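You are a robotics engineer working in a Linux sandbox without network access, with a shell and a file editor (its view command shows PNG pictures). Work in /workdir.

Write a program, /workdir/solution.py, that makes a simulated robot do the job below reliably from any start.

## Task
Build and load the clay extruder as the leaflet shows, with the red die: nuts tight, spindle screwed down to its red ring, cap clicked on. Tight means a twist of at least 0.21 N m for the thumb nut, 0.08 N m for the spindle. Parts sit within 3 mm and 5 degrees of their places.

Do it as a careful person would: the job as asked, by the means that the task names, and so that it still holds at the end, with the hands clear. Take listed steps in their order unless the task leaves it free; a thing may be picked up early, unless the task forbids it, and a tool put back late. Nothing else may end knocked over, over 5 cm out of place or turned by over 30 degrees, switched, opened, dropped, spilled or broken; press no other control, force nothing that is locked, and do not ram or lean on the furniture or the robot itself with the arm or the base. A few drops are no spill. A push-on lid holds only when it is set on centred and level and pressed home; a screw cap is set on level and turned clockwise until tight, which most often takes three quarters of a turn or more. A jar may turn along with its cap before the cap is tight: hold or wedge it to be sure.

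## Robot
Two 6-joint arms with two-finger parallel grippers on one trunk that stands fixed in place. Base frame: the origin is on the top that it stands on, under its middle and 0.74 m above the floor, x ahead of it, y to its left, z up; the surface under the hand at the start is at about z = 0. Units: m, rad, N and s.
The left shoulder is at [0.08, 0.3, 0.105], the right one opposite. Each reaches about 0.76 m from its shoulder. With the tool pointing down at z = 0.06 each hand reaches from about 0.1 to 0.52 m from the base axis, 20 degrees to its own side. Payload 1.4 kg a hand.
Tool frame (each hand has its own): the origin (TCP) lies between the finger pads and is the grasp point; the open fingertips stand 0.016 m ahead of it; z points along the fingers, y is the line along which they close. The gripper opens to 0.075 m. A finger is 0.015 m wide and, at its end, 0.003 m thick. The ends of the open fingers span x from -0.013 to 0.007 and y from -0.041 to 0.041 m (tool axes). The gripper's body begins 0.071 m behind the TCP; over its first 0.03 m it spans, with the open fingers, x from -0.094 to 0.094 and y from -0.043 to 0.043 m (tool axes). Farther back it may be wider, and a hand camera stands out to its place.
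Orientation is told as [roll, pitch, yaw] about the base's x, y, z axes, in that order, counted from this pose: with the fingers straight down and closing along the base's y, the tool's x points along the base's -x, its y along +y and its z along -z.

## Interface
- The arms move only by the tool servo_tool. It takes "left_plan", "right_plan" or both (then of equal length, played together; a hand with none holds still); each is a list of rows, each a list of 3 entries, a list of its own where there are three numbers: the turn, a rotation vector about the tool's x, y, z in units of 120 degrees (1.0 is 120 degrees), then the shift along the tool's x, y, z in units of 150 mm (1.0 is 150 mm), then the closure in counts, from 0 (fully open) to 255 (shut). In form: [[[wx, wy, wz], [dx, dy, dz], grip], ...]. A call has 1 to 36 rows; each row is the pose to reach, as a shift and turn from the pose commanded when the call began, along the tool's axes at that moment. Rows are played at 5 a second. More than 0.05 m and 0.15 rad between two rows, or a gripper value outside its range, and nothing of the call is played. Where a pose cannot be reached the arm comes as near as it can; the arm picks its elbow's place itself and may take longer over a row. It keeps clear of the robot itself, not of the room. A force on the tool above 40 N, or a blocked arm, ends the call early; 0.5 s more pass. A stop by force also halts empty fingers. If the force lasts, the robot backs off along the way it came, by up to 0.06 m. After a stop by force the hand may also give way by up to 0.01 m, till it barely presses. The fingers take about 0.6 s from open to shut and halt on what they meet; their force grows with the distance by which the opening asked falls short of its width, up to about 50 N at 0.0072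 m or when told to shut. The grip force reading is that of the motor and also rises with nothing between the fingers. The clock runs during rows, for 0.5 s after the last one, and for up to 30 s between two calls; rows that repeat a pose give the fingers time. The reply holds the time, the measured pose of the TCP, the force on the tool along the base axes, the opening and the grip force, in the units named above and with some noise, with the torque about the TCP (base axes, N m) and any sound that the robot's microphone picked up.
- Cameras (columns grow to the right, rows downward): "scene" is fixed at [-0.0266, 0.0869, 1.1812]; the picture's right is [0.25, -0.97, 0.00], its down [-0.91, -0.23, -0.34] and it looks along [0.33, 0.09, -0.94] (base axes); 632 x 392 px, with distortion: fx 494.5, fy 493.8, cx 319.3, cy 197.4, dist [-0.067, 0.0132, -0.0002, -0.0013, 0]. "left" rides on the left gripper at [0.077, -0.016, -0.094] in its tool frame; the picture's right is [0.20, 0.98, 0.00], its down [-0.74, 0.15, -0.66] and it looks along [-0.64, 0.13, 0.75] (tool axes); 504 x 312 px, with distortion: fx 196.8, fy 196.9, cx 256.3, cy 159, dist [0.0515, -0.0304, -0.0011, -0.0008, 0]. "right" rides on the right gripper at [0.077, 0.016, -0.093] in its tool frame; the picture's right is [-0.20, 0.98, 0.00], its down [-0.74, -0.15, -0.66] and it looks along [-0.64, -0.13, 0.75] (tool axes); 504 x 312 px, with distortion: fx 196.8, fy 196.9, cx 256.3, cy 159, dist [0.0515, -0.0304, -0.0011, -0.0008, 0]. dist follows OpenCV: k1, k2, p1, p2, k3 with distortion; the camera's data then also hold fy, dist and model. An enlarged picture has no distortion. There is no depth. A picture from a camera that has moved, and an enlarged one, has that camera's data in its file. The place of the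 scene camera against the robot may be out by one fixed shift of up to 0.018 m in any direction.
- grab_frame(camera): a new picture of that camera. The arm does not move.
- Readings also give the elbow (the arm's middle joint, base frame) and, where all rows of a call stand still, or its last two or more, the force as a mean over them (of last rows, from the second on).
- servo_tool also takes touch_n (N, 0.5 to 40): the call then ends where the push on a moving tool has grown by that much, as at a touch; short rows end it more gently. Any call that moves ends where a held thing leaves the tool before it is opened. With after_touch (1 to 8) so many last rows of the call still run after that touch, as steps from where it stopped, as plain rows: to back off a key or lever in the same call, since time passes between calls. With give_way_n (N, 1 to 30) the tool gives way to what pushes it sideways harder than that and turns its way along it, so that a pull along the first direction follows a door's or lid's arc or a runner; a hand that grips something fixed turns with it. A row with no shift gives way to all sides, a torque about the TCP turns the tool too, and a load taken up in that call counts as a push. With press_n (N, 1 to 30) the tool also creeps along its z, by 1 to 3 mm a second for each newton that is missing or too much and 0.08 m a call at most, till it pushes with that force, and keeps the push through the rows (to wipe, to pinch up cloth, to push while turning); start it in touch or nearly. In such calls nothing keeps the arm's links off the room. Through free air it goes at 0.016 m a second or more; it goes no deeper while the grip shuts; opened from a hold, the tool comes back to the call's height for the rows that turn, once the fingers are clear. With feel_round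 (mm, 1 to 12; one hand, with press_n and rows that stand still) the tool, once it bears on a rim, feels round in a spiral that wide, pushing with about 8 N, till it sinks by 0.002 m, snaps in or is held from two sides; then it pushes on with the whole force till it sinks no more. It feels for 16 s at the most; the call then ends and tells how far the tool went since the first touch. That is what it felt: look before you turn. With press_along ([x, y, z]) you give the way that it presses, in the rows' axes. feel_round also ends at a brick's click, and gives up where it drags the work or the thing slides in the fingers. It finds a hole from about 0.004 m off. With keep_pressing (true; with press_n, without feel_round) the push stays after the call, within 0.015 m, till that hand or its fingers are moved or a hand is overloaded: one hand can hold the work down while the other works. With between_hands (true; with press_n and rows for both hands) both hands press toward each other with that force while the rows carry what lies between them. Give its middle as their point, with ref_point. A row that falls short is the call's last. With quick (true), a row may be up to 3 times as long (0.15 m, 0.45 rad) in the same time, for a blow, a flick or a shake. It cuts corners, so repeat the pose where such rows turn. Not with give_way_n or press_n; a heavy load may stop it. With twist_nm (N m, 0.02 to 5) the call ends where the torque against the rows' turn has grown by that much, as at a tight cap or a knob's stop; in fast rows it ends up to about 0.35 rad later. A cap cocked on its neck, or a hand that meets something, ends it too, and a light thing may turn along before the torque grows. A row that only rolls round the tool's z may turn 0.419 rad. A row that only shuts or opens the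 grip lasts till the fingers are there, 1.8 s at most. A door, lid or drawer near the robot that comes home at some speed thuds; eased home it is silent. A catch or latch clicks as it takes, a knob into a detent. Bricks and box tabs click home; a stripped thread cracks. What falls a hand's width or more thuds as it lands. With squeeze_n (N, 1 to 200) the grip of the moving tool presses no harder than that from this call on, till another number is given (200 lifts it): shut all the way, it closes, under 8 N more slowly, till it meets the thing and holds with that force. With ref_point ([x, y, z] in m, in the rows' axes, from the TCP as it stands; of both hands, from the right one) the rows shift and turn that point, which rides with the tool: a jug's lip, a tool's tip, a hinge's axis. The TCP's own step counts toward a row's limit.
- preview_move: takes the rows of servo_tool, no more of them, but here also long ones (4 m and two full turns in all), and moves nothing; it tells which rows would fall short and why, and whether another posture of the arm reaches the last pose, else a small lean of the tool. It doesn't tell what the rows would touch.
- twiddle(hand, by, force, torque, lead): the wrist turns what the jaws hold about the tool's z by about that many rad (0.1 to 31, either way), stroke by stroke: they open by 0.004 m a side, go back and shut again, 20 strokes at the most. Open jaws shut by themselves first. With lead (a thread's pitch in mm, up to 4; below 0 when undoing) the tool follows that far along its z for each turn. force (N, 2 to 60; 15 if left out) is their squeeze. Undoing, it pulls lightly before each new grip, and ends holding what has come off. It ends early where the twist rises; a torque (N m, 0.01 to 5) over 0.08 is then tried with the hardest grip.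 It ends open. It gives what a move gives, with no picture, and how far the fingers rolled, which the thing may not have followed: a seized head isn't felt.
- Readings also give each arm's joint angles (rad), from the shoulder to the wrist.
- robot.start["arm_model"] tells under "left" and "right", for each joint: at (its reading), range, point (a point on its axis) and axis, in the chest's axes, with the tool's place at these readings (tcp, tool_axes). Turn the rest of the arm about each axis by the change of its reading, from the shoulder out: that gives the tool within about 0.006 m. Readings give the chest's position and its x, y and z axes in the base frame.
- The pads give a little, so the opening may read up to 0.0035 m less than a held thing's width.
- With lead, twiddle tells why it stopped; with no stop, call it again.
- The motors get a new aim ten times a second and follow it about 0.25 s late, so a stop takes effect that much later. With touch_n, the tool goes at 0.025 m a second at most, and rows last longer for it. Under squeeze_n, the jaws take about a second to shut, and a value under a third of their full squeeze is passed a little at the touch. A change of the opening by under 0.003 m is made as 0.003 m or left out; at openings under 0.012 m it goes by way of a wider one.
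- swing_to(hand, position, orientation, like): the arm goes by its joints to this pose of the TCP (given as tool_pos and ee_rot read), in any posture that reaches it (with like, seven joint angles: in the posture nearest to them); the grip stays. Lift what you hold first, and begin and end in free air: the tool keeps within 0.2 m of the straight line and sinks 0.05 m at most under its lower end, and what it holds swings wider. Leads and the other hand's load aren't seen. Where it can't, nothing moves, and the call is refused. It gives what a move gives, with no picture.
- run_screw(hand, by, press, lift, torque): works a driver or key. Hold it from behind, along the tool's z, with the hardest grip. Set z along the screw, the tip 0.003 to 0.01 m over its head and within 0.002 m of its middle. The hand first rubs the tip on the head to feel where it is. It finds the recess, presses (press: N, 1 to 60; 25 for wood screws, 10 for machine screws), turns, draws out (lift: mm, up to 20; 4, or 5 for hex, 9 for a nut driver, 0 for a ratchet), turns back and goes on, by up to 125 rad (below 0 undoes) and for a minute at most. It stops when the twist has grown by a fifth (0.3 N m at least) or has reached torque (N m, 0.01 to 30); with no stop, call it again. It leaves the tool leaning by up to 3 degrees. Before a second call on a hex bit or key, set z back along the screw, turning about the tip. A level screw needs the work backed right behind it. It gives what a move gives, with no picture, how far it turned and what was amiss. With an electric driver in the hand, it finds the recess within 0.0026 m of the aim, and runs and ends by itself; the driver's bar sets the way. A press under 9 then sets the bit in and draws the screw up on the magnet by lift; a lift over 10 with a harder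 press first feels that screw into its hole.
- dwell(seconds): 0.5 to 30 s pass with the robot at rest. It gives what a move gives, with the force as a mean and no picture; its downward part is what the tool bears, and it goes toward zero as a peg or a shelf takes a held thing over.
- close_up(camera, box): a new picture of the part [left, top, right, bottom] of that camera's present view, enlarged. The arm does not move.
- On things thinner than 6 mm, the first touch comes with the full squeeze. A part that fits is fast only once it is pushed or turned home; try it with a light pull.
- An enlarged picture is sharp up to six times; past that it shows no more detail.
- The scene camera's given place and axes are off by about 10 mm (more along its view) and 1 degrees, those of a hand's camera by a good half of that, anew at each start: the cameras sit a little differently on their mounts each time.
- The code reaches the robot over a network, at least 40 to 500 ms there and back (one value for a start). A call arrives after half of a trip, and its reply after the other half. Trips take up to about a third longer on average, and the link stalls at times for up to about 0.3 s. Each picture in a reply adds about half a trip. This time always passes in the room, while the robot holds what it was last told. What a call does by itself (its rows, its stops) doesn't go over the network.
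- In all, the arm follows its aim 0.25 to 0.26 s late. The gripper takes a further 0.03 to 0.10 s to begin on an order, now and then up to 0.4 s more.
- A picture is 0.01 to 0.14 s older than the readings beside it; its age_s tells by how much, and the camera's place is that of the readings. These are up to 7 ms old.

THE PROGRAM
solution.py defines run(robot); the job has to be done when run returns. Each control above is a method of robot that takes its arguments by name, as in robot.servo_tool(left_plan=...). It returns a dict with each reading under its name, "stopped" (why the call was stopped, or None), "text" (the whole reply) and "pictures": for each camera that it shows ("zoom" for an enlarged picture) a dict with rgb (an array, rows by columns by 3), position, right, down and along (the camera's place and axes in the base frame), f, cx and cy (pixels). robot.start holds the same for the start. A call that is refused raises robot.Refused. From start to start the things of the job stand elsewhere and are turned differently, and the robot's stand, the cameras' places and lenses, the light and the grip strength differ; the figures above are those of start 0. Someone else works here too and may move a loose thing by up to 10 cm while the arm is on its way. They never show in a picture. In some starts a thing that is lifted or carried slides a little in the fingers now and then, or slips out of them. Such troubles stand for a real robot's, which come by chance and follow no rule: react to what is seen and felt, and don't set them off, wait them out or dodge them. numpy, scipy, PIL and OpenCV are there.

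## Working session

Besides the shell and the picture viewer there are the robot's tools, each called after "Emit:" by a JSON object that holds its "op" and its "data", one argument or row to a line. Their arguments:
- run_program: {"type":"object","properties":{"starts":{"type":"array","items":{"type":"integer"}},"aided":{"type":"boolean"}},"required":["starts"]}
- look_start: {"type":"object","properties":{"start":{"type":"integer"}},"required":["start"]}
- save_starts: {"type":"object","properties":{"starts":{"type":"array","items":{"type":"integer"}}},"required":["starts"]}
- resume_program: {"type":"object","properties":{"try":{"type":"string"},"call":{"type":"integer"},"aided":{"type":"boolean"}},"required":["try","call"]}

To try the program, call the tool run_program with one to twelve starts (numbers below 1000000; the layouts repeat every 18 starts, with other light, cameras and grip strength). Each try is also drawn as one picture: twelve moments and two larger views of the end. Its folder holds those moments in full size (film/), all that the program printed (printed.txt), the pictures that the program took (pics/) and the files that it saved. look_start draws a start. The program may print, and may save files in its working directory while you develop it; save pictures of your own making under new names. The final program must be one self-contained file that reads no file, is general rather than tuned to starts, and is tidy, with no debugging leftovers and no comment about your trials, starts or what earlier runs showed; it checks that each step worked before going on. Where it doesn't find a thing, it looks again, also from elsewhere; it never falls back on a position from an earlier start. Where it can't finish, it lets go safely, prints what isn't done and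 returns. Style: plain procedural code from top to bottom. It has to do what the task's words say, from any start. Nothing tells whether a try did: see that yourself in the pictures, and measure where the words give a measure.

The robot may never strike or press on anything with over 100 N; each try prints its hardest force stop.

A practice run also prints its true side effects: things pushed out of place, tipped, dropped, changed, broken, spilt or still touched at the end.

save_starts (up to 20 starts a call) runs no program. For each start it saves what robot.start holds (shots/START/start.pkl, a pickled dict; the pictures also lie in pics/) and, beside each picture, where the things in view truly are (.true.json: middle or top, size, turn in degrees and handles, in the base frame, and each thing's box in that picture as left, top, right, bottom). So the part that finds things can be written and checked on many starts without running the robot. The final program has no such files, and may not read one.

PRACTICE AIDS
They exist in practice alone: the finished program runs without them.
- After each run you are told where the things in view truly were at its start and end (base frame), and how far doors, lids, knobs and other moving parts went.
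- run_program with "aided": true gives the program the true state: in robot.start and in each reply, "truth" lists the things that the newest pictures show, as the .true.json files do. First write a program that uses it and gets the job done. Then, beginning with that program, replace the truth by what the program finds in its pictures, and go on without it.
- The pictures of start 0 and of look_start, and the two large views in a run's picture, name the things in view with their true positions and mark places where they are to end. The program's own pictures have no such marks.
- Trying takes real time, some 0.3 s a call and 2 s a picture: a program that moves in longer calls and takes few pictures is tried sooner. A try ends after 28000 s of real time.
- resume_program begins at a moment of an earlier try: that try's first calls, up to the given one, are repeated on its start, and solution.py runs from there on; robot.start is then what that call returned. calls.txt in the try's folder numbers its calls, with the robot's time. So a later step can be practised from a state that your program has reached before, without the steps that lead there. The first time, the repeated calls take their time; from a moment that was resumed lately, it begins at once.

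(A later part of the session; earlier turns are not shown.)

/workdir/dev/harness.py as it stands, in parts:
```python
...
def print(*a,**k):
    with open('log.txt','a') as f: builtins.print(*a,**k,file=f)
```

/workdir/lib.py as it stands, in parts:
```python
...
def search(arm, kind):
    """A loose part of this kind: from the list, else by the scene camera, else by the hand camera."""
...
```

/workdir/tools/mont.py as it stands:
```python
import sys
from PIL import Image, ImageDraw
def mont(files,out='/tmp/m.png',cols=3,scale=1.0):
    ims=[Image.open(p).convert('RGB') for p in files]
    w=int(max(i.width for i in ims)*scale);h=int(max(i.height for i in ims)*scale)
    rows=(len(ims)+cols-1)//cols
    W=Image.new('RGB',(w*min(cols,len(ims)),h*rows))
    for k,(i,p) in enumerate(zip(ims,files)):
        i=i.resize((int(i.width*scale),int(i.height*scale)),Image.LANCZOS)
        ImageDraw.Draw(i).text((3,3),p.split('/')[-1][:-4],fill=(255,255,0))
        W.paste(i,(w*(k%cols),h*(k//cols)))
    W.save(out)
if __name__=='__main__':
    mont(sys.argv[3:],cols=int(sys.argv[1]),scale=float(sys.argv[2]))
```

```bash
cd /workdir && for d in runs/046_* runs/047_*; do echo "$d: $(grep -E '^#|guide' $d/log.txt | sed -E 's/^# ([a-z_]+).*/|\1/; s/ *guide [a-z]+ / /' | tr -d '\n' | sed -E 's/\|calibrate//; s/\|(seat_|load_|fasten_|click_)/|/g; s/ +/ /g' | cut -c1-520)"; done
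```

```text
runs/046_start0: |die [ 0.2 -0.1 0.8] 0.73/207|barrel [ 1. -0.3 0.4] 0.68/92|slug [0.7 0.7 0.6] 0.76/172|slug [0.4 0.8 0.6] 0.76/167|piston [0.6 0.7 0.7] 0.72/165|crosshead [ 0.8 -0.9 0.1] 0.93/55|nut [ 1.3 1.5 -1.2] 0.87/252|nut [ 0.8 -0.6 -0.4] 0.62/45|spindle [ 1.4 -0.5 -0.5] 0.70/455! 112! 116 116 96! 103! 108! 4! 107! 103! [ 0.1 -0.7 -0.6] 0.69/69116 5! 116 97! 116 101! 105! 116 116 1! 106! 112! 7! 116 116 116 116 116 60! 77! 116 116 116 116 116 116 [ 0.2 0.6 -0.4] 0.67/63|handle [ 2.3 -0.8 -0.1] 0.94/30|square_handle|cap [ 1.
runs/046_start1: |die [-0.3 -0.3 -0.5] 0.74/235|barrel [0.4 0.2 0.5] 0.64/110|slug [0.3 0.1 0. ] 0.60/117|slug [ 0.5 0.3 -0.2] 0.79/185|piston [ 0.7 -0.1 -0.6] 0.76/169|crosshead [ 0.7 -0.7 -0.1] 1.00/52|nut [ 0.3 -1.2 -0.5] 0.86/145|nut [ 0.5 -0.3 0. ] 0.82/50|spindle [ 0.4 -0.3 -0.3] 0.77/44123 123 123 123 124 123 75! 123 123 123! 124 124 124 123 123 123 124 123 72! 61! 63! [ 0.7 -0.6 -0.6] 0.83/106|handle [ 0.5 -0.2 0.2] 0.98/52|square_handle|cap [ 1.1 0.2 -0.1] 1.00/37|stand_back
runs/046_start2: |die [-1.6 1. -0.4] 0.75/226|barrel [-0.2 0.8 -0.6] 0.66/133|slug [-0.9 0.9 -0.9] 0.69/161|slug [-0.9 0.8 -0.9] 0.71/167 [-0.9 1. -0.9] 0.69/157|piston [-0.8 0.9 -0.9] 0.70/167|crosshead [ 0.8 0.5 -0.1] 0.95/57|nut [-1.2 0.3 -1.6] 0.81/170|nut [-1.3 -0.3 -1.3] 0.68/52|spindle|stand_back
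runs/046_start3: |die [-0.5 -0.2 1.1] 0.69/228|barrel [-0.6 -0.1 0.2] 0.61/76|slug [-0.3 -0. 0.2] 0.67/140|slug [-0.2 -0.4 0.5] 0.68/145|piston [-0.2 -0.6 0.3] 0.70/143|crosshead [0.2 0.1 0. ] 0.94/45|nut [ 0.3 -0.1 -0.2] 0.84/238|nut [ 0.6 1.4 -0.1] 0.76/74|spindle [-0.2 -0.2 -0.3] 0.62/26116 8! 95! 116 77! 82! 3! 100! 116 116 116 116 116 116 116 116 4! 114! 116 110! 105! 99! 97! 86! 116 [ 0.6 0.2 -0. ] 0.82/41|handle [ 0.8 0.7 -0.2] 1.00/19|square_handle|cap [ 0.2 0.8 -0.2] 1.00/37|stand_back
runs/046_start4: |die [-1. 0.3 -2. ] 0.74/234|barrel [ 1.1 -0.4 -1.5] 0.58/104|slug [ 1. 0.7 -2. ] 0.74/175|slug [ 1.2 -0. -2.2] 0.72/165|piston [ 1.5 0.9 -1.7] 0.59/116|crosshead [ 2.3 0.5 -0.1] 0.96/47|nut [ 2.5 1.4 -1.8] 0.83/205|nut [ 1.5 -0.7 -1.2] 0.71/73|spindle [ 2.9 -0.8 -1.1] 0.74/58111 111 111 111 111 111 111 111 111 111 111 111 112 111 111 111 112 112 112 112 111 112 82! 111 112 112 112 112 112 [ 2.6 0.4 -0.7] 0.90/54|handle [0. 0. 0.] 0.29/7|square_handle|cap [ 3.7 0.5 -0.7] 0.97/68|stand_back
runs/046_start6: |die [-1.9 -1.8 -4.1] 0.72/199|barrel [ 1.6 -0.7 -0.6] 0.60/113|slug [ 0.7 -1.5 -2.4] 0.64/133|slug [ 0. -2.5 -2.7] 0.69/157|piston [ 0.4 -1.3 -2.7] 0.71/157|crosshead [ 3.7 -1. 0.1] 0.87/48|nut [0. 0. 0.] 0.45/121 [ 1.2 -1.1 -2.1] 0.71/177|nut [ 1.3 -1.7 -0.9] 0.67/49|spindle [ 1.6 -0.2 -0.4] 0.68/4636! 112 112 4! 97! 112 112 112 112 112 112 112 112 112 102! 112 112 23! 112 112 112 74! 112 81! 112 110! 112 112 113 112 112 112 112 [ 2.9 -1.8 -0.2] 0.67/74|handle [ 2.4 -0.3 0.1] 0.93/40|square_handle|cap [ 3.9 -0.3 
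runs/046_start7: |die [-1. -0.4 -0.1] 0.75/221|barrel [-0.2 0.4 0.1] 0.66/130|slug [-0.8 1.2 -0.4] 0.76/172|slug [-0.8 -0. -0.2] 0.73/162|piston [-0.5 -0.1 -0.3] 0.67/153|crosshead [0.3 0.3 0.1] 0.98/44|nut [ 0.2 -0. -1.4] 0.89/218|nut [ 0.7 -0.9 -0.6] 0.73/48|spindle [ 0.9 -0.4 -0.4] 0.65/46112 112 112 112 112 112 112 112 112 112 112 112 112 112 112 112 112 112 112 111 111 103! 2! 111 2! [ 0.8 0.8 -0.5] 0.64/45|handle [ 0.4 0.2 -0.3] 0.98/44|square_handle|cap [ 0.9 -0.4 -0.5] 0.97/74|stand_back
runs/046_start8: |die [-0.5 0.8 0.2] 0.72/216|barrel [1. 1.1 0.1] 0.66/133|slug [ 1.4 1.5 -0.5] 0.74/176|slug [ 1. -0.2 0. ] 0.75/178|piston [ 1.1 0.6 -0.4] 0.75/173|crosshead [ 2.3 -0.2 -0. ] 0.90/43|nut [ 1.6 0.7 -0.8] 0.73/166|nut [ 0.6 -0.1 -0.1] 0.73/65|spindle [ 0. 0.3 -0.2] 0.74/5610! 115 115 116 116 5! 116 116 116 115 116 116 115 116 115 116 1! 116 115 116 116 115 115 71! 60! 60! [ 1.6 0.9 -1.2] 0.87/117|handle [ 3.4 0.6 -0.4] 0.95/54|square_handle|cap [2.6 1. 0. ] 0.99/99|stand_back
runs/047_start10: |die [-0.7 -0.8 0.1] 0.72/219|barrel [ 0.8 -0. -0.1] 0.59/115|slug [ 0.6 0.1 -0.5] 0.69/145|slug [ 0.5 -0. -0.4] 0.68/140|piston [ 0.7 0.5 -0.3] 0.62/128|crosshead [ 0.7 -0.6 -0.1] 0.98/50|nut [ 1. 1.3 -1.7] 0.87/221|nut [ 0.9 -0. 0.1] 0.81/54|spindle [ 0.5 -0.4 -0.3] 0.68/40120 120 120 120 120 120 120 120 120 120 120 120 120 120 120 120 120 120 120 119 90! 120 14! 119 120 120 2! 109! 120 120 120 [ 0.9 1.3 -1.8] 0.83/78|handle [0.2 0.4 0.1] 0.97/58|square_handle|cap [ 1.2 1.7 -0.6] 0.89/40|stand_back
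runs/047_start11: |die [-0.8 0.2 -0. ] 0.75/223|barrel [-0.1 -0.3 0.3] 0.63/119|slug [-0.4 0.2 0.1] 0.58/108|slug [-0.1 -0.1 -0.1] 0.72/171|piston [-0.1 0.1 -0.1] 0.70/160|crosshead [ 0.4 -0.3 0. ] 1.00/36|nut [ 1.8 1.6 -1.9] 0.88/252|nut [ 0.7 -1.1 -0.5] 0.71/51|spindle [ 0.7 -0.1 -0.3] 0.55/34116 116 116 116 116 116 116 116 116 116 116 116 116 116 116 116 116 116 116 115 116 116 96! 116 95! 111! [ 1.1 -0.4 -0.6] 0.66/81|handle [ 1.3 -0.8 -0.4] 0.94/33|square_handle|cap [ 1. -0.2 -0.2] 0.98/56|stand_back
runs/047_start12: |die [-1. 0.2 0. ] 0.74/226|barrel [ 0.1 -0.7 0.1] 0.57/111|slug [-0.3 0.1 -0.3] 0.71/151|slug [-0.4 0.3 -0.1] 0.74/157|piston [0. 0. 0.] 0.47/76|crosshead [ 0.2 0.4 -0.1] 0.98/59|nut [ 0.7 1. -1.9] 0.90/233|nut [ 0.7 0.3 -0.4] 0.80/55|spindle [ 0.3 -0.2 -0.4] 0.74/40107! 116 116 103! 116 116 116 116 107! 116 107! 116 116 114! 116 103! 116 116 99! 100! 110! 116 117 116 116 3! 116 116 6! 116 116 9! 65! [ 1.5 -0.9 -0.5] 0.83/115|handle|stand_back
runs/047_start13: |die [-0.2 -0.2 0.6] 0.74/220|barrel [0.8 0.2 1. ] 0.65/107|slug [0.4 0.9 0.3] 0.70/161|slug [0.3 0.8 0.5] 0.61/126|piston [0.4 0.8 0.3] 0.66/148|crosshead [ 0.4 -0.2 0. ] 0.96/48|nut [ 1.7 3.7 -3.5] 0.80/212 [ 2.1 0.5 -4.2] 0.71/206 [ 2.8 0.6 -4.8] 0.77/214 [ 1. 0.3 -3. ] 0.84/249|stand_back
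runs/047_start14: |die [-0.3 -0.2 0.8] 0.72/226|barrel [ 0.4 -0.7 0.4] 0.69/104|slug [-0.2 0.2 0.4] 0.70/148|slug [-0.1 -0.2 0.2] 0.67/145|piston [-0.2 0. 0.6] 0.71/155|crosshead [0. 0.1 0. ] 1.00/52|nut [ 1.7 3.3 -3.3] 0.93/279 [0. 0. 0.] 0.07/1|nut [ 0.9 0.2 -0.1] 0.71/50|spindle [ 1.1 -0.2 -0.2] 0.69/48111! 5! 116 116 116 115 116 116 116 115 116 116 116 116 116 116 116 116 116 116 116 116 110! 116 116 116 112! 98! 116 77! [ 1.3 -0.7 -0.6] 0.82/106|handle [0. 0. 0.] 0.00/0|square_handle|cap [ 0.7 -0.9 -0.3] 1.00/45|stand_back
runs/047_start15: |die [ 0.3 -0.8 -0.8] 0.76/233|barrel [ 0.3 0.2 -0.1] 0.67/143|slug [ 0.8 -0.3 -0.4] 0.70/147|slug [ 1.3 0.1 -0.7] 0.70/149|piston [ 1.1 0. -0.6] 0.72/154|crosshead [ 1.3 0.3 -0.1] 0.96/48|nut [ 4.9 1.8 -6.6] 0.83/192 [ 4.3 1.4 -6.7] 0.84/198 [ 3.8 3.3 -5.9] 0.84/192 [ 0.7 0.1 -0.8] 0.83/184|nut [0.9 1.7 0.3] 0.79/50|spindle [ 1.8 -0.3 0.1] 0.74/39120 5! 119 119 3! 119 120 120 5! 120 120 120 6! 119 119 119 120 109! 120 120 119 120 120 120 120 114! 120 120 120 120 120 120 [ 1.1 0.9 -0.8] 0.69/58|handle [0.4 1.2 0.3]
runs/047_start16: |die [0.1 0.4 0.7] 0.73/232|barrel [ 0.8 -0.3 1.5] 0.53/86|slug [-0.1 -0.4 1.4] 0.67/151|slug [-0.2 -0. 1. ] 0.72/164|piston [-0.1 -0.7 0.8] 0.70/160|crosshead [-0.9 -0.5 0.1] 1.00/37|nut [ 5.4 0.7 -7.7] 0.83/207 [ 7.1 0.3 -8.8] 0.85/245 [ 6.1 0.9 -7.8] 0.85/231 [ 5.8 0.3 -7.8] 0.84/213 [-0.2 -1.3 0.1] 0.67/179|nut [0.5 1.6 0.1] 0.73/70|spindle [-0.3 -0.2 0.4] 0.76/58120 120 120 120 120 120 120 120 120 120 120 1! 120 120 120 120 120 120 120 120 120 116! 120 120 120 120 120 120 120 [-0.7 -0.1 -0.1] 0.70/37|handle [0
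runs/047_start17: |die [-0.5 -0. 0.3] 0.73/222|barrel [ 0.8 -0.2 -0. ] 0.63/116|slug [ 0.3 -0.3 -0.5] 0.75/166|slug [ 0.3 0.6 -0.4] 0.74/163|piston [ 0.5 -0.2 -0.4] 0.73/157|crosshead [ 0.3 0.8 -0.1] 0.96/49|nut [ 3.4 2.6 -5. ] 0.85/203 [ 3.1 -0. -5.4] 0.81/196|stand_back
runs/047_start2: |die [-0.2 -0. -0.1] 0.73/224|barrel [0.6 0.2 0.6] 0.63/116|slug [ 0.2 -0.3 0.1] 0.71/163|slug [ 0.3 -0.3 -0. ] 0.69/159|piston [ 0.3 0.1 -0.1] 0.69/161|crosshead [ 0. -0.5 0. ] 0.95/61|nut [ 1.8 4.4 -3.8] 0.70/141 [ 2.2 4.7 -4.2] 0.73/146 [ 2.2 4.5 -4.3] 0.83/161 [ 0.1 1.3 -1. ] 0.82/165|nut [0.6 0.3 0.3] 0.75/49|spindle [ 0.6 -0.4 -0.2] 0.76/47112 112 112 112 112 112 112 112 112 112 112 112 112 112 112 112 112 112 112 112 112 72! 111 112 112 111 112 112 111 111~ 63! [ 1.1 -0.4 0.1] 0.85/110|handle [ 0.4 -0.6 -0.1
runs/047_start3: |die [-0.7 0.3 1.1] 0.68/233|barrel [ 0.7 -0.3 0.7] 0.58/78|slug [ 0.2 -0.4 0.4] 0.69/143|slug [ 0.1 -0.2 0.3] 0.58/108|piston [0.2 0.5 0.1] 0.67/136|crosshead [ 0.7 0. -0. ] 0.94/48|nut [ 0.2 -0.3 -0. ] 0.74/185|nut [ 0.5 -0.1 -0. ] 0.80/78|spindle [ 0.5 -0.5 -0.3] 0.65/43116 116 116 116 116 95! 116 116 116 116 116 104! 116 99! 116 114! 101! 10! 116 116 116 116 116 116 92! 103! 116 116 105! 116 116 [ 0.1 0.1 -0.2] 0.82/36|handle [0.9 0.2 0. ] 1.00/20|square_handle|cap [ 0.7 0.4 -0.1] 0.98/44|stand_back
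runs/047_start5: |die [-0.6 0.2 -1.8] 0.72/215|barrel [-0. 0.5 -0.8] 0.57/114|slug [ 1. -0. -1.2] 0.73/150|slug [ 0.5 0.5 -1. ] 0.67/130|piston [ 0.1 1.1 -0.8] 0.57/113|crosshead [ 1.8 -0.1 -0.4] 0.96/51|nut [ 2.8 1.1 -1.8] 0.82/192|nut [ 0.9 0.8 -0.6] 0.78/57|spindle [ 1.9 -0.4 -0.4] 0.68/36107! 116 115 116 116 111! 116 116 116 116 116 116 114! 116 113! 116 5! 116 116 116 116 105! 116 116 7! 116 59! 116 57! 116 116 57! 62! [ 1.5 -0.6 -1.7] 0.74/107|handle [ 1.9 -0.3 -0.7] 0.96/55|square_handle|cap|stand_back
runs/047_start9: |die [-0.7 0.6 0.9] 0.72/236|barrel [ 0.2 -0.6 0.7] 0.61/104|slug [-0.5 -0.4 0.4] 0.73/153|slug [-0.6 -0.7 0.4] 0.76/161|piston [0. 0. 0.] 0.46/63|crosshead [-0.7 -0.5 -0.1] 0.98/46|nut [-0.3 -0.8 -0.9] 0.96/431|nut [ 0.3 -0.8 -0.4] 0.86/50|spindle [ 0.1 -0.3 -0.1] 0.78/50120 4! 120 118! 120 121 120 117! 121 120 110! 121 1! 120 120 120 120 120 120 120 120 120 120 120 120 120 120 120 116! 73! 120 [ 0.7 0.3 -0.7] 0.79/61|handle [ 1.2 -1.1 -0.3] 0.98/42|square_handle|cap [ 0.8 -0.7 -0.4] 0.98/40|stand_back
```

```bash
cd /workdir && for n in 16 15 13 9; do ls runs/047_start$n/fit_*guide* | sed -n 7p; done; python3 tools/mont.py 2 1.4 $(for n in 16 15 13 9; do ls runs/047_start$n/fit_*guide* | sed -n 7p; done)
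```

```text
runs/047_start16/fit_030_guide.png
runs/047_start15/fit_031_guide.png
runs/047_start13/fit_030_guide.png
runs/047_start9/fit_031_guide.png
```

View /tmp/m.png

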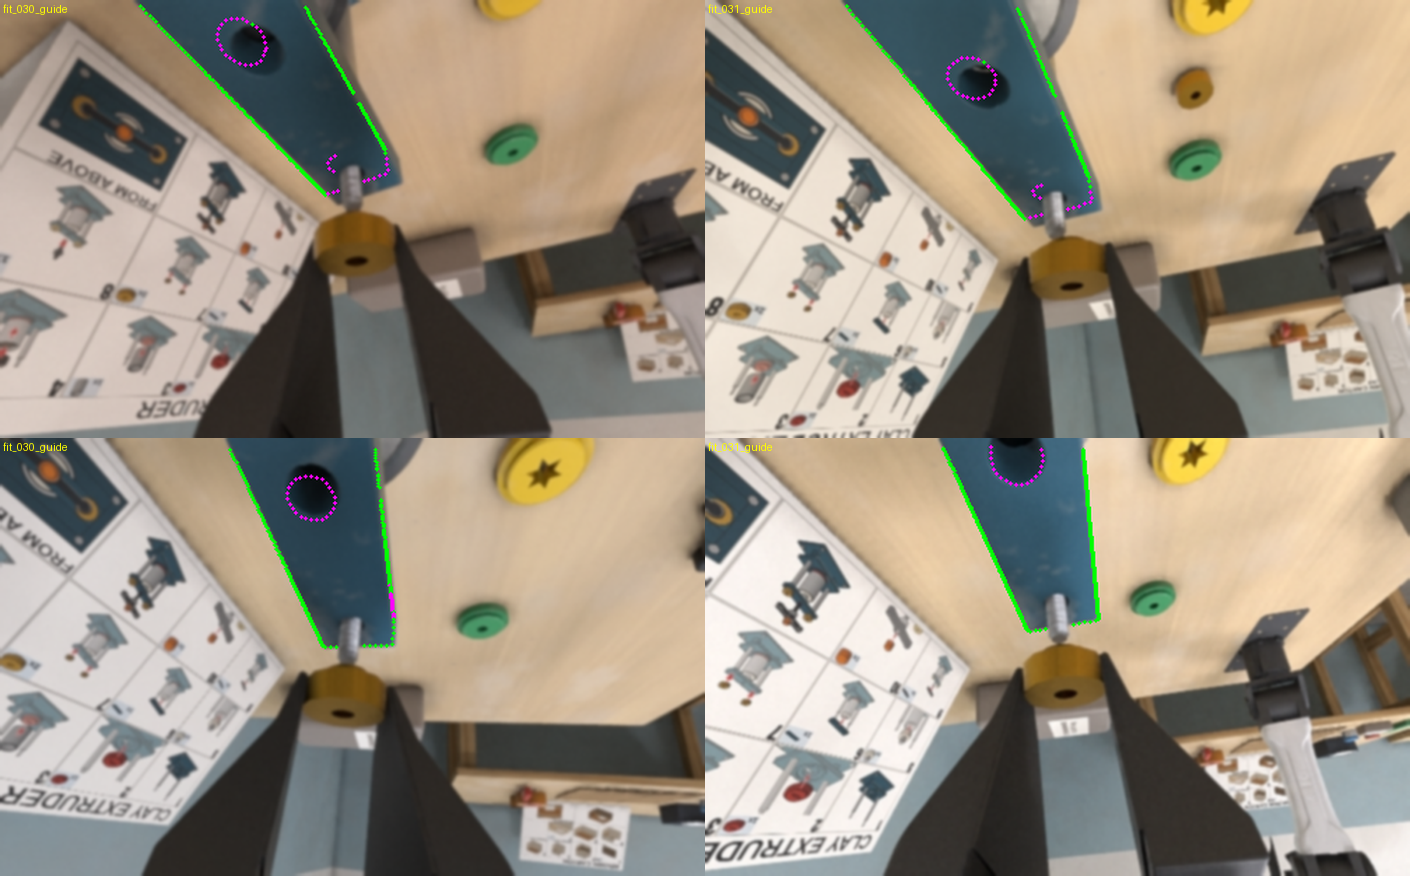

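```bash
cd /workdir && cat > tools/aim.py <<'E'
import re,sys,glob,numpy as np,collections
np.set_printoptions(precision=1,suppress=True,linewidth=200)
vec=lambda s:np.array(s.split(),float)
R=collections.defaultdict(list)
for d in sorted(sum([glob.glob('runs/%s_*'%a) for a in sys.argv[1:]],[])):
    g=None;L=open(d+'/log.txt').read().split('\n');nut=0
    for i,l in enumerate(L):
        if l.startswith('# fasten_nut'): nut+=1
        m=re.search(r'^  guide \w+ \[(.*?)\]',l)
        if m: g=vec(m[1])
        m=re.match(r'  lower (\w+) n=(\d+) sight \[(.*?)\].*\[([^\]]*)\] \[([^\]]*)\]$',l)
        if m:
            k=m[1]+(str(nut) if m[1]=='nut' else '');o=vec(m[4])
            if o[2]<6: R[k].append((d[5:],int(m[2]),g,o[:3],vec(m[5]),vec(m[3])))
for k,v in R.items():
    G=np.array([x[2] for x in v]);O=np.array([x[3] for x in v]);S=np.array([x[5] for x in v]);n=np.array([x[1] for x in v])
    print(k,len(v),'n',np.bincount(n)[1:],'| guided err mean',O.mean(0),'sd',O.std(0),'| unguided mean',(G+O).mean(0),'sd',(G+O).std(0),'| sight',S.mean(0),S.std(0))
    if k.startswith('nut') and '-v' in sys.argv:
        for x in v: print('    ',x[0],x[1],x[2],x[3],'sum',x[2]+x[3],'F',x[4])
E
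python3 tools/aim.py 047 -v
```

```text
die 12 n [12] | guided err mean [-0.2  0.   0.2] sd [0.2 0.3 0.2] | unguided mean [-0.6  0.   0.3] sd [0.4 0.4 0.8] | sight [-0.2  0.   0.2] [0.2 0.3 0.2]
barrel 12 n [12] | guided err mean [ 0.5 -0.  -1.6] sd [0.5 0.5 0.5] | unguided mean [ 1.  -0.2 -1.2] sd [0.6 0.6 0.7] | sight [ 0.5  0.  -1.6] [0.5 0.5 0.5]
slug 24 n [24] | guided err mean [ 0.2  0.2 -3.6] sd [0.8 0.3 0.6] | unguided mean [ 0.4  0.2 -3.6] sd [0.9 0.3 1. ] | sight [ 0.2  0.2 -3.6] [0.8 0.3 0.6]
piston 12 n [12] | guided err mean [-0.1 -0.1 -0.3] sd [0.6 0.4 0.3] | unguided mean [ 0.1  0.1 -0.4] sd [0.5 0.4 0.6] | sight [-0.1 -0.1 -0.3] [0.6 0.5 0.3]
crosshead 12 n [12] | guided err mean [ 0.8  0.1 -2.6] sd [0.4 0.6 1. ] | unguided mean [ 1.1 -0.  -2.7] sd [0.7 0.7 1. ] | sight [ 0.5 -0.3 -2.6] [0.6 0.6 1. ]
nut1 16 n [5 2 1 1 0 0 0 1 0 0 0 0 0 0 0 0 0 0 6] | guided err mean [-0.8 -0.4  0.9] sd [1.1 1.8 2. ] | unguided mean [ 0.5  1.2 -1.3] sd [0.7 0.8 0.5] | sight [-0.6  0.8  0.9] [1.9 0.9 2. ]
     047_start10 2 [ 1.   1.3 -1.7] [ 0.3 -0.1 -0.4] sum [ 1.3  1.2 -2.1] F [2.3 1.9 4.3]
     047_start11 2 [ 1.8  1.6 -1.9] [-1.3 -0.2  0.9] sum [ 0.5  1.4 -1. ] F [ 1.8 -1.3  3.3]
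     047_start12 1 [ 0.7  1.  -1.9] [-1.3  0.7 -0. ] sum [-0.6  1.7 -1.9] F [ 0.5 -0.3  0. ]
     047_start13 19 [ 1.7  3.7 -3.5] [-2.1 -3.   2.7] sum [-0.4  0.7 -0.8] F [ 0.2 -0.7  3. ]
     047_start14 19 [ 1.7  3.3 -3.3] [-1.4 -2.8  1.7] sum [ 0.3  0.5 -1.6] F [2.  1.1 4.7]
     047_start14 1 [0. 0. 0.] [ 0.4  0.  -1.1] sum [ 0.4  0.  -1.1] F [-0.4  0.3  1.6]
     047_start15 19 [ 3.8  3.3 -5.9] [-2.9  0.1  4.7] sum [ 0.9  3.4 -1.2] F [-2.9 -1.6 -1.7]
     047_start15 8 [ 0.7  0.1 -0.8] [ 0.6  1.7 -0.7] sum [ 1.3  1.8 -1.5] F [ 0.2 -0.5 -2.3]
     047_start16 3 [-0.2 -1.3  0.1] [ 0.7  2.6 -1. ] sum [ 0.5  1.3 -0.9] F [-1.5 -0.6 -2.2]
     047_start17 19 [ 3.4  2.6 -5. ] [-2.  -0.5  3.5] sum [ 1.4  2.1 -1.5] F [-0.9  0.2  3.6]
     047_start2 19 [ 1.8  4.4 -3.8] [-1.7 -2.8  2.7] sum [ 0.1  1.6 -1.1] F [ 1.  -0.3  2.8]
     047_start2 19 [ 2.2  4.5 -4.3] [-2.2 -3.8  4.1] sum [ 0.   0.7 -0.2] F [ 2.4 -0.7  3.9]
     047_start2 4 [ 0.1  1.3 -1. ] [ 0.1 -0.4 -0.4] sum [ 0.2  0.9 -1.4] F [0.6 0.3 0.3]
     047_start3 1 [ 0.2 -0.3 -0. ] [ 0.3  0.6 -1.1] sum [ 0.5  0.3 -1.1] F [ 0.5 -0.5  1.3]
     047_start5 1 [ 2.8  1.1 -1.8] [-1.  -0.1 -0.6] sum [ 1.8  1.  -2.4] F [1.6 0.3 0.1]
     047_start9 1 [-0.3 -0.8 -0.9] [-0.1  1.8 -0.8] sum [-0.4  1.  -1.7] F [0.6 0.1 0.8]
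nut2 10 n [6 0 3 0 1] | guided err mean [ 0.3  0.6 -0.9] sd [0.5 0.7 0.8] | unguided mean [ 1.   0.9 -1.1] sd [0.7 0.5 0.8] | sight [ 0.7  0.1 -0.9] [0.5 0.7 0.8]
     047_start10 1 [ 0.9 -0.   0.1] [ 0.8  0.3 -1.1] sum [ 1.7  0.3 -1. ] F [2.  0.2 2.6]
     047_start11 3 [ 0.7 -1.1 -0.5] [0.  1.6 0.9] sum [0.7 0.5 0.4] F [0.1 0.4 0.8]
     047_start12 5 [ 0.7  0.3 -0.4] [-0.5  0.9 -1.3] sum [ 0.2  1.2 -1.7] F [-0.9  0.2  1. ]
     047_start14 3 [ 0.9  0.2 -0.1] [ 0.2  1.6 -1.3] sum [ 1.1  1.8 -1.4] F [ 2.4 -1.5  2.7]
     047_start15 1 [0.9 1.7 0.3] [ 0.9 -0.5 -1.6] sum [ 1.8  1.2 -1.3] F [-1.7  0.7 -2.4]
     047_start16 1 [0.5 1.6 0.1] [ 0.3 -0.6 -0.3] sum [ 0.8  1.  -0.2] F [ 0.5 -0.9  2.7]
     047_start2 3 [0.6 0.3 0.3] [ 0.5  1.1 -1.6] sum [ 1.1  1.4 -1.3] F [ 0.8 -2.   1.7]
     047_start3 1 [ 0.5 -0.1 -0. ] [-0.1  0.5 -0.4] sum [ 0.4  0.4 -0.4] F [ 0.1 -1.   0.9]
     047_start5 1 [ 0.9  0.8 -0.6] [ 1.   0.3 -1.8] sum [ 1.9  1.1 -2.4] F [ 2.1 -0.8  0.8]
     047_start9 1 [ 0.3 -0.8 -0.4] [-0.4  0.9 -0.8] sum [-0.1  0.1 -1.2] F [ 0.9 -1.   1.9]
spindle 10 n [10] | guided err mean [ 0.4  1.3 -0.3] sd [0.5 0.8 0.3] | unguided mean [ 1.1  1.  -0.5] sd [0.9 0.8 0.5] | sight [ 1.3  0.1 -0.3] [0.9 0.4 0.3]
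handle 9 n [9] | guided err mean [ 0.3  0.2 -0.5] sd [0.5 0.4 0.5] | unguided mean [ 1.1  0.1 -0.6] sd [0.5 0.7 0.6] | sight [ 0.5  0.1 -0.5] [0.4 0.3 0.5]
cap 8 n [8] | guided err mean [ 0.8 -0.1  0. ] sd [0.3 0.3 0.2] | unguided mean [ 1.7  0.1 -0.2] sd [0.6 1.  0.4] | sight [ 0.8 -0.2  0. ] [0.3 0.4 0.2]
```

```bash
cd /workdir && head -3 runs/047_start5/calls.txt; ls runs/047_start5/pics | head -5; ls runs/047_start5/pics | wc -l; grep -n " 29[0-9]\.[0-9] s\| 246[0-9]\.[0-9] s\| 247[0-9]\.[0-9] s" runs/047_start5/calls.txt | head -40; cat tools/dv.py tools/fake.py
```

```text
1 0.9 s swing_to
2 1.9 s swing_to
3 6.6 s servo_tool
000_left.json
000_left.png
000_right.json
000_right.png
000_scene.json
1592
184:184 292.5 s servo_tool
185:185 294.0 s servo_tool
186:186 294.3 s close_up
187:187 294.9 s close_up
188:188 295.4 s close_up
189:189 296.3 s close_up
190:190 296.9 s close_up
191:191 297.5 s close_up
192:192 298.1 s close_up
1184:1184 2462.4 s servo_tool
1185:1185 2463.9 s servo_tool
1186:1186 2464.2 s close_up
1187:1187 2464.7 s close_up
1188:1188 2465.5 s close_up
1189:1189 2465.9 s close_up
1190:1190 2466.7 s close_up
1191:1191 2467.2 s close_up
1192:1192 2470.2 s servo_tool
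1193:1193 2472.4 s servo_tool
1194:1194 2472.7 s close_up
1195:1195 2475.1 s servo_tool
1196:1196 2476.6 s servo_tool
1197:1197 2476.9 s close_up
1198:1198 2477.3 s close_up
1199:1199 2477.8 s close_up
1200:1200 2478.6 s close_up
1201:1201 2479.1 s close_up
1202:1202 2479.7 s close_up
import sys,json,glob,pickle,time;sys.path.insert(0,'/workdir')
from lib import *
np.set_printoptions(precision=2,suppress=True,linewidth=190)
def draw(view,fits,scale=2,text=''):
    im=cv2.resize(view['smooth'].astype(np.uint8),None,fx=scale,fy=scale,interpolation=cv2.INTER_CUBIC)
    for f in fits:
        if 'points' not in f: continue
        for p,g in zip(pixels(view,apply(f['pose'],f['points'])),f['good']):
            cv2.circle(im,tuple(int(round((x+.5)*scale-.5)) for x in p),1,(0,255,0) if g else (255,0,255),-1)
    cv2.putText(im,text+' '+' '.join('%.2f/%d'%(f['score'],f['count']) for f in fits),(4,16),cv2.FONT_HERSHEY_SIMPLEX,.5,(255,255,0),1)
    return im
def sheet(ims,cols=3,out='/tmp/m.png'):
    h=max(i.shape[0] for i in ims);w=max(i.shape[1] for i in ims)
    W=np.zeros((h*((len(ims)+cols-1)//cols),w*min(cols,len(ims)),3),np.uint8)
    for k,i in enumerate(ims): W[h*(k//cols):,w*(k%cols):][:i.shape[0],:i.shape[1]]=i
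    cv2.imwrite(out,W[:,:,::-1])
def loadpic(f):
    p=json.load(open(f[:-4]+'.json'));p['rgb']=cv2.imread(f)[:,:,::-1];return p
NAME={'strap die':'die','extruder barrel':'barrel','clay slug':'slug','piston':'piston','crosshead':'crosshead','wing handle':'handle','thumb nut':'nut','spindle':'spindle','lock cap':'cap','coil die':'green die','star die':'yellow die','spindle block':'block','bagged clay':'bag'}
def truth(s):
    T={}
    for f in glob.glob(f'/workdir/shots/{s%18}/pics/*.true.json'):
        for t in json.load(open(f))['things']: T[(t['name'],tuple(t['centre']))]=t
    T=list(T.values());y=[t for t in T if t['name']=='spindle block'][0]['centre'][1]+.2
    out=[('stand',shift(.36,y))]
    for t in T:
        k=NAME.get(t['name'],t['name']);a=np.radians(t['yaw'])+(np.pi/2 if k in('spindle','die') else 0)
        out.append((k,shift(*t['centre'][:2])@spin(2,a)@LYING.get(k,np.eye(4))))
    return out
def state(p): return pickle.load(open('/workdir/runs/'+p,'rb'))
def off(T,G): return np.r_[(T-G)[:3,3]*1e3,np.degrees(rotvec(T@inverse(G)))].round(1)
from dv import *
class Fake:
    def __init__(s,n):
        s.start=pickle.load(open(f'/workdir/shots/{n}/start.pkl','rb'))
    def swing_to(s,**k): return s.start
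def fake(n):
    T=truth(n);arm=new_arm(Fake(n),'left' if T[0][1][1,3]>0 else 'right')
    arm['things']=[dict(kind=k,pose=p if k!='leaflet' else p@spin(2,np.pi/2)@shift(-.092)@spin(1,np.radians(35))) for k,p in T if k in SHAPES];arm['stand']=arm['things'][0]
    return arm
```

```bash
cd /workdir && ls runs/047_start5/pics | grep -E "^(18[0-9]|19[0-9]|118[0-9]|119[0-9])" | tr '\n' ' '; echo; grep -n " 208[0-9]\.[0-9] s\| 209[0-9]\.[0-9] s\| 210[0-9]\.[0-9] s" runs/047_start12/calls.txt | tr '\n' ' '; grep -B6 -A6 -m1 "laid \[ 60" runs/047_start12/log.txt | cut -c1-200; ls runs/047_start12/pics | wc -l; ls runs/047_start12/pics | tail -3
```

```text
1181_zoom.json 1181_zoom.png 1182_zoom.json 1182_zoom.png 1183_zoom.json 1183_zoom.png 1184_zoom.json 1184_zoom.png 1185_zoom.json 1185_zoom.png 1186_zoom.json 1186_zoom.png 1187_zoom.json 1187_zoom.png 1190_zoom.json 1190_zoom.png 1197_zoom.json 1197_zoom.png 180_zoom.json 180_zoom.png 181_zoom.json 181_zoom.png 182_zoom.json 182_zoom.png 184_zoom.json 184_zoom.png 185_zoom.json 185_zoom.png 188_zoom.json 188_zoom.png 195_zoom.json 195_zoom.png 197_zoom.json 197_zoom.png 199_zoom.json 199_zoom.png 
885:885 2086.5 s servo_tool 886:886 2087.8 s servo_tool 887:887 2088.0 s close_up 888:888 2088.5 s close_up 889:889 2089.3 s close_up 890:890 2089.8 s close_up 891:891 2090.3 s close_up 892:892 2090.7 s close_up 893:893 2091.7 s close_up 894:894 2092.5 s close_up 895:895 2093.0 s close_up 896:896 2093.4 s close_up 897:897 2093.9 s close_up 898:898 2102.4 s servo_tool 899:899 2102.6 s close_up 900:900 2103.5 s close_up 901:901 2104.4 s close_up 902:902 2104.9 s close_up 903:903 2105.4 s close_up 904:904 2105.8 s close_up   lower spindle n=1 sight [ 1.3 -0.6 -0.3] [ 0.5 -0.2  8.4] >-2 [ 1.   1.  -0.3  0.6 -0.1  0.2] [ 0.7  0.6 -0.9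]
107! 116 116 103! 116 116 116 116 107! 116 107! 116 116 114! 116 103! 116 116 99! 100! 110! 116 117 116 116 3! 116 116 6! 116 116 9! 65!   guide crosshead [ 1.5 -0.9 -0.5] 0.83/115
  ring 3.8 []
# seat_handle 2016.8
  held 2042 handle gap 27.0 fit 0.93/134 [-0.3 -0.   9.9] lean -0.2 side 0.6 
  grasp 2022 handle True lean 0 [167.6  42.   -2.5] at 0 gap 27.0
  laid [ 60.  100.   23.5]
  not seen handle FORGOTTEN
  not seen handle FORGOTTEN
  not seen handle FORGOTTEN
  not seen handle FORGOTTEN
  not seen handle FORGOTTEN
  not seen handle FORGOTTEN
2106
997_zoom.png
998_zoom.json
998_zoom.png
```

```bash
cd /workdir && cat runs/047_start12/pics/997_zoom.json; echo; cat > tools/pt.py <<'E'
# pics of a run between two times: pt.py RUN t0 t1 [cols scale]
import sys,glob,re,subprocess
run,t0,t1=sys.argv[1],float(sys.argv[2]),float(sys.argv[3])
C=[l.split() for l in open(f'runs/{run}/calls.txt')]
P=sorted(glob.glob(f'runs/{run}/pics/*_zoom.png'),key=lambda f:int(re.search(r'/(\d+)_',f.split('pics')[1])[1]))
Z=[c for c in C if c[3]=='close_up']
print(len(P),len(Z))
F=[p for p,c in zip(P,Z) if t0<=float(c[1])<=t1];print([(c[0],c[1],p.split('/')[-1][:-9]) for p,c in zip(P,Z) if t0<=float(c[1])<=t1])
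subprocess.run(['python3','tools/mont.py',*(sys.argv[4:6] or ['4','.8']),*F])
E
python3 tools/pt.py 047_start12 2048 2066; sed -n 850,880p runs/047_start12/calls.txt | tr '\n' ' '
```

```text
{"position": [0.1093, 0.0249, 1.1046], "right": [-0.8027, -0.5964, 0.0], "down": [-0.5879, 0.7912, -0.1683], "along": [0.1004, -0.1351, -0.9857], "f": 1079.7, "cx": 696.6, "cy": -33.0, "age_s": 0.041}
1050 1050
[('864', '2051.4', '932'), ('867', '2060.3', '935'), ('868', '2060.8', '936'), ('869', '2061.6', '937'), ('870', '2062.0', '938'), ('871', '2062.5', '939'), ('872', '2062.9', '940'), ('873', '2063.8', '941'), ('874', '2064.6', '942'), ('875', '2065.1', '943'), ('876', '2065.6', '944'), ('877', '2066.0', '945')]
850 2026.2 s close_up 851 2030.0 s servo_tool 852 2033.8 s servo_tool 853 2034.0 s close_up 854 2036.1 s servo_tool 855 2037.8 s servo_tool 856 2039.7 s servo_tool 857 2041.6 s servo_tool 858 2041.8 s close_up 859 2044.3 s servo_tool 860 2046.0 s servo_tool 861 2047.5 s servo_tool 862 2049.0 s servo_tool 863 2051.2 s servo_tool 864 2051.4 s close_up 865 2058.6 s servo_tool 866 2060.1 s servo_tool 867 2060.3 s close_up 868 2060.8 s close_up 869 2061.6 s close_up 870 2062.0 s close_up 871 2062.5 s close_up 872 2062.9 s close_up 873 2063.8 s close_up 874 2064.6 s close_up 875 2065.1 s close_up 876 2065.6 s close_up 877 2066.0 s close_up 878 2074.8 s servo_tool 879 2074.9 s close_up 880 2075.8 s close_up 
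```

View /tmp/m.png

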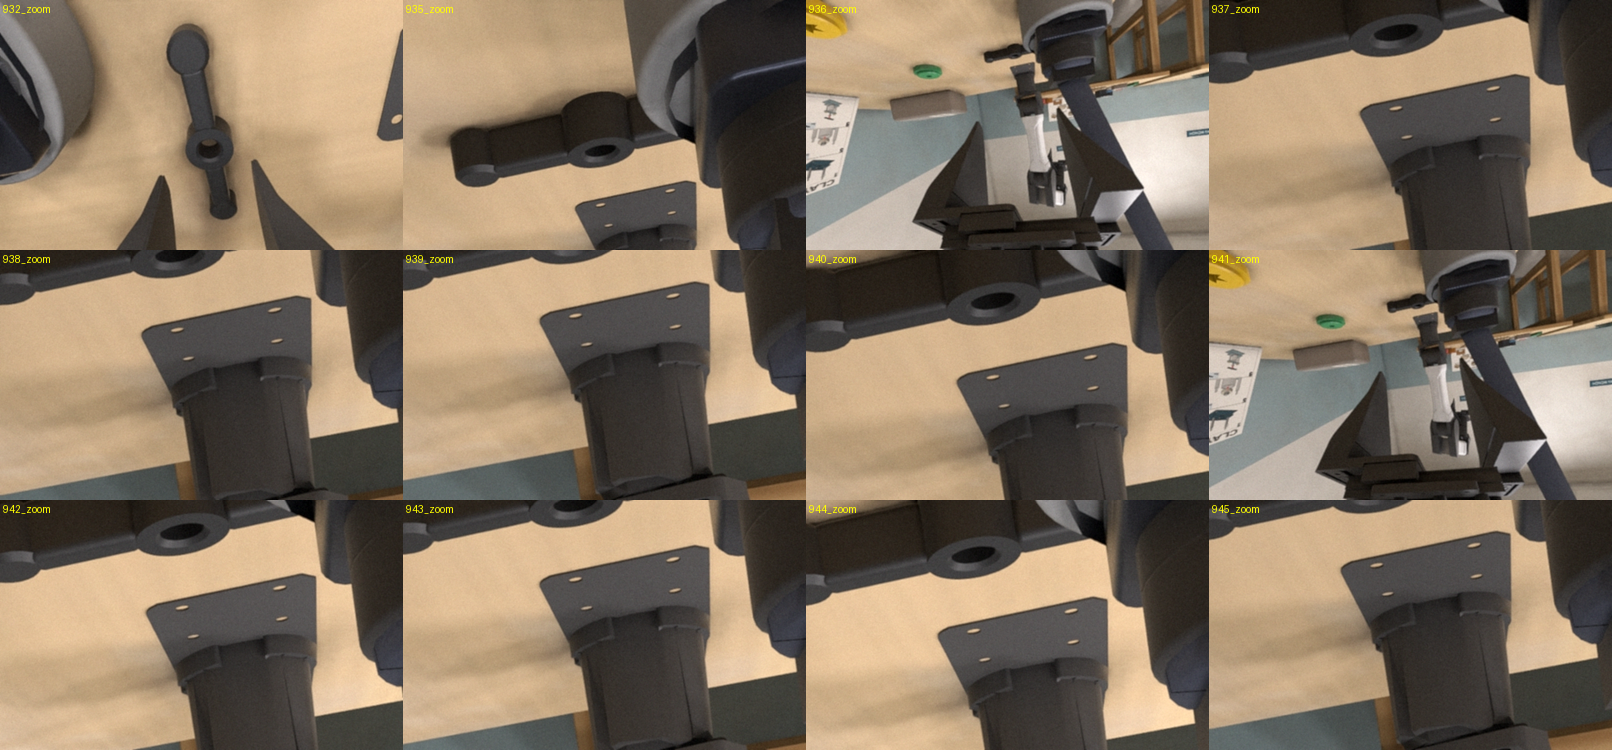

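```bash
cd /workdir && python3 - <<'E'
import sys,glob,re,subprocess
def pics(run,t0,t1):
    C=[l.split() for l in open(f'runs/{run}/calls.txt')]
    P=sorted(glob.glob(f'runs/{run}/pics/*_zoom.png'),key=lambda f:int(re.search(r'/(\d+)_',f.split('pics')[1])[1]))
    Z=[c for c in C if c[3]=='close_up']
    return [p for p,c in zip(P,Z) if t0<=float(c[1])<=t1]
F=pics('047_start5',294,304)[-2:]+pics('047_start5',329,336)[:2]+pics('047_start5',2464,2473)[::6]+pics('047_start12',271,280)[:1]+pics('047_start10',2191,2200)[:2]+pics('047_start3',2163,2172)[:1]+pics('047_start3',2195,2204)[:1]+pics('047_start3',2227,2236)[:1]
print(F)
subprocess.run(['python3','tools/mont.py','4','.8',*F])
E
grep -A28 "seat_handle" runs/047_start3/log.txt | cut -c1-160; grep -n " 21[6-9][0-9]\.[0-9] s" runs/047_start3/calls.txt | cut -d: -f2 | tr '\n' ' '
```

```text
['runs/047_start5/pics/224_zoom.png', 'runs/047_start5/pics/228_zoom.png', 'runs/047_start5/pics/247_zoom.png', 'runs/047_start5/pics/248_zoom.png', 'runs/047_start5/pics/1257_zoom.png', 'runs/047_start5/pics/1265_zoom.png', 'runs/047_start12/pics/211_zoom.png', 'runs/047_start10/pics/923_zoom.png', 'runs/047_start10/pics/924_zoom.png', 'runs/047_start3/pics/884_zoom.png', 'runs/047_start3/pics/901_zoom.png', 'runs/047_start3/pics/919_zoom.png']
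# seat_handle 2155.8
  not seen yellow die kept
  grasp 2163 handle False lean 36 [ 289.7 -316.4   -0.3] at 52 gap 44.5
  not seen yellow die kept
  grasp 2195 handle False lean 36 [ 290.3 -316.7   -0.7] at -52 gap 43.9
  not seen yellow die kept
  grasp 2227 handle False lean 42 [ 289.1 -316.8   -1. ] at 53 gap 43.5
  not seen yellow die kept
  grasp 2251 handle False lean 36 [ 289.5 -327.3   -0.8] at -53 gap 44.2
  not seen yellow die kept
  grasp 2279 handle False lean 36 [ 290.3 -316.1   -1.1] at 52 gap 44.5
  not seen yellow die kept
  held 2330 handle gap 18.0 fit 0.80/172 [-28.4  38.9  44.4] lean 50.0 side -1.1 
  grasp 2312 handle True lean 48 [ 288.9 -316.5   -0.9] at -54 gap 18.0
  not seen handle FORGOTTEN
  laid [  91.6 -618.8   22.7]
  held 2383 handle gap 26.9 fit 0.98/167 [ 0.5  0.1 15. ] lean 48.0 side -0.8 
  grasp 2364 handle True lean 48 [  51.5 -670.2   -0.2] at 3 gap 26.9
  held 2391 handle gap 26.9 fit 0.93/158 [ 0.6  0.1 15. ] lean 48.0 side -0.8 
  held 2394 handle gap 26.9 fit 0.96/162 [ 0.6  0.1 15. ] lean 48.0 side -0.8 
  guide crosshead [0.9 0.2 0. ] 1.00/20
  lower handle n=1 sight [ 0.2 -0.2 -0.1] [-0.1  0.5 31.2] >24 [ 0.3  0.7 22.6] >15 [ 0.1  0.8 14.2] >7 [-0.2  0.8  4.8] >-2 [-0.1 -0.3 -0.1  0.  -0.5 -0.2] [-0
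  inspect handle [ 1.3 -0.1 -0.4  0.  -0.4  0. ] 0.96/128 []
# square_handle 2412.8
  inspect handle [ 0.4  0.9  1.  -0.3  0.6 -0.8] 0.59/97 []
  at square_handle t 2433.6
Setback: the handle is not in line with the crosshead.
  inspect handle [ 0.3  0.5  1.1 -0.6 -0.6 -1.2] 0.64/105 []
# click_cap 2452.6
814 2161.2 s servo_tool 815 2163.1 s servo_tool 816 2163.4 s close_up 817 2164.2 s close_up 818 2167.6 s servo_tool 819 2170.1 s servo_tool 820 2170.5 s close_up 821 2173.0 s servo_tool 822 2174.8 s servo_tool 823 2176.5 s servo_tool 824 2178.1 s servo_tool 825 2179.8 s servo_tool 826 2181.5 s servo_tool 827 2183.2 s servo_tool 828 2185.9 s servo_tool 829 2188.6 s servo_tool 830 2190.9 s servo_tool 831 2193.4 s servo_tool 832 2195.1 s servo_tool 833 2195.4 s close_up 834 2196.2 s close_up 
```

View /tmp/m.png

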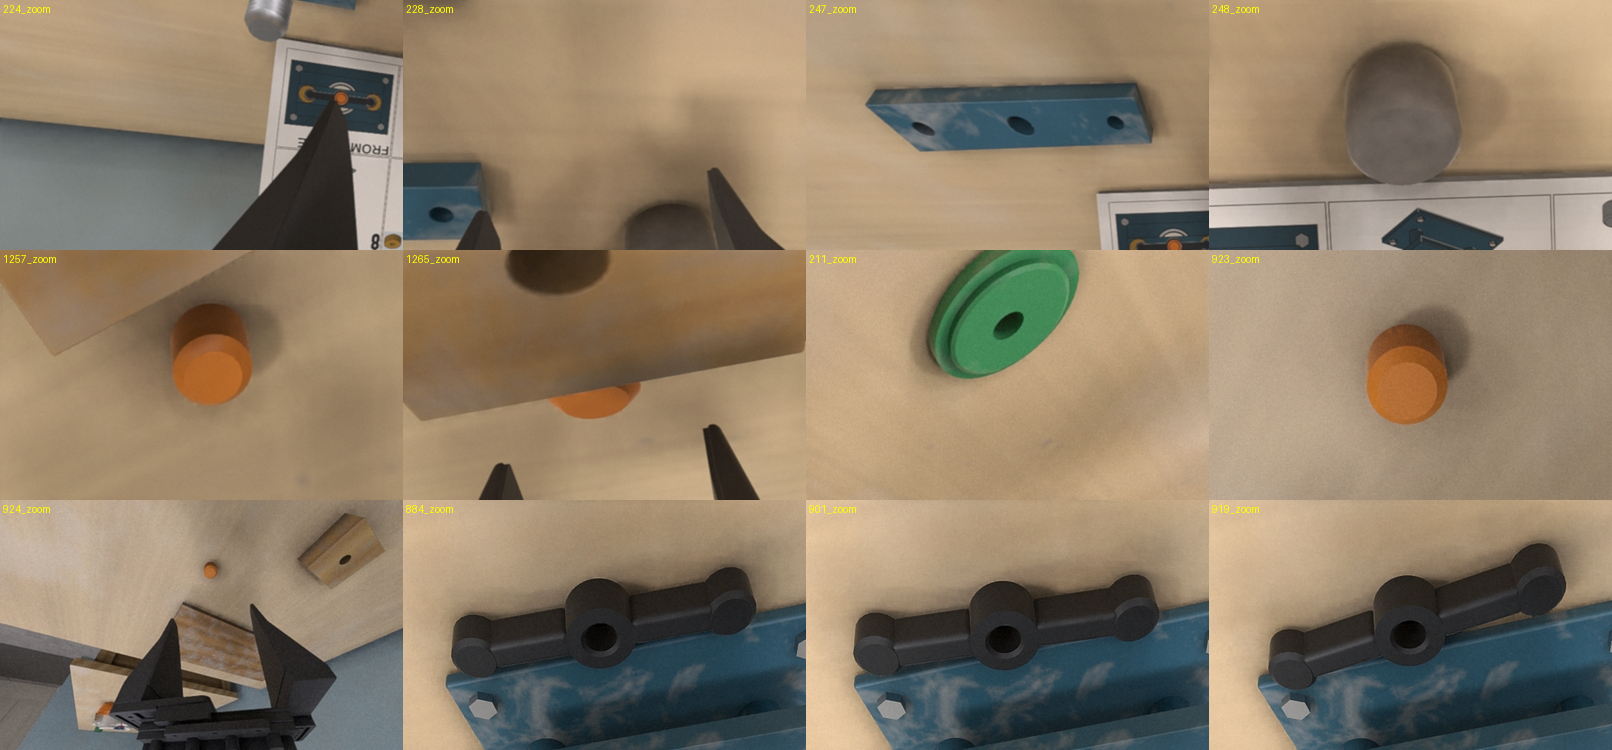

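```bash
cd /workdir && python3 - <<'E'
import sys,glob,re,subprocess
def pics(run,t0,t1):
    C=[l.split() for l in open(f'runs/{run}/calls.txt')]
    P=sorted(glob.glob(f'runs/{run}/pics/*_zoom.png'),key=lambda f:int(re.search(r'/(\d+)_',f.split('pics')[1])[1]))
    Z=[c for c in C if c[3]=='close_up']
    # first picture after a move
    return [p for p,c in zip(P,Z) if t0<=float(c[1])<=t1 and C[int(c[0])-2][3]!='close_up']
F=pics('047_start5',332,395)[:8]+pics('047_start12',273,290)[:2]+pics('047_start10',2194,2210)[:2]
print(F)
subprocess.run(['python3','tools/mont.py','4','.8',*F])
E
```

```text
['runs/047_start5/pics/257_zoom.png', 'runs/047_start5/pics/265_zoom.png', 'runs/047_start5/pics/274_zoom.png', 'runs/047_start5/pics/283_zoom.png', 'runs/047_start5/pics/295_zoom.png', 'runs/047_start5/pics/304_zoom.png', 'runs/047_start12/pics/217_zoom.png', 'runs/047_start12/pics/220_zoom.png', 'runs/047_start10/pics/931_zoom.png', 'runs/047_start10/pics/936_zoom.png']
```

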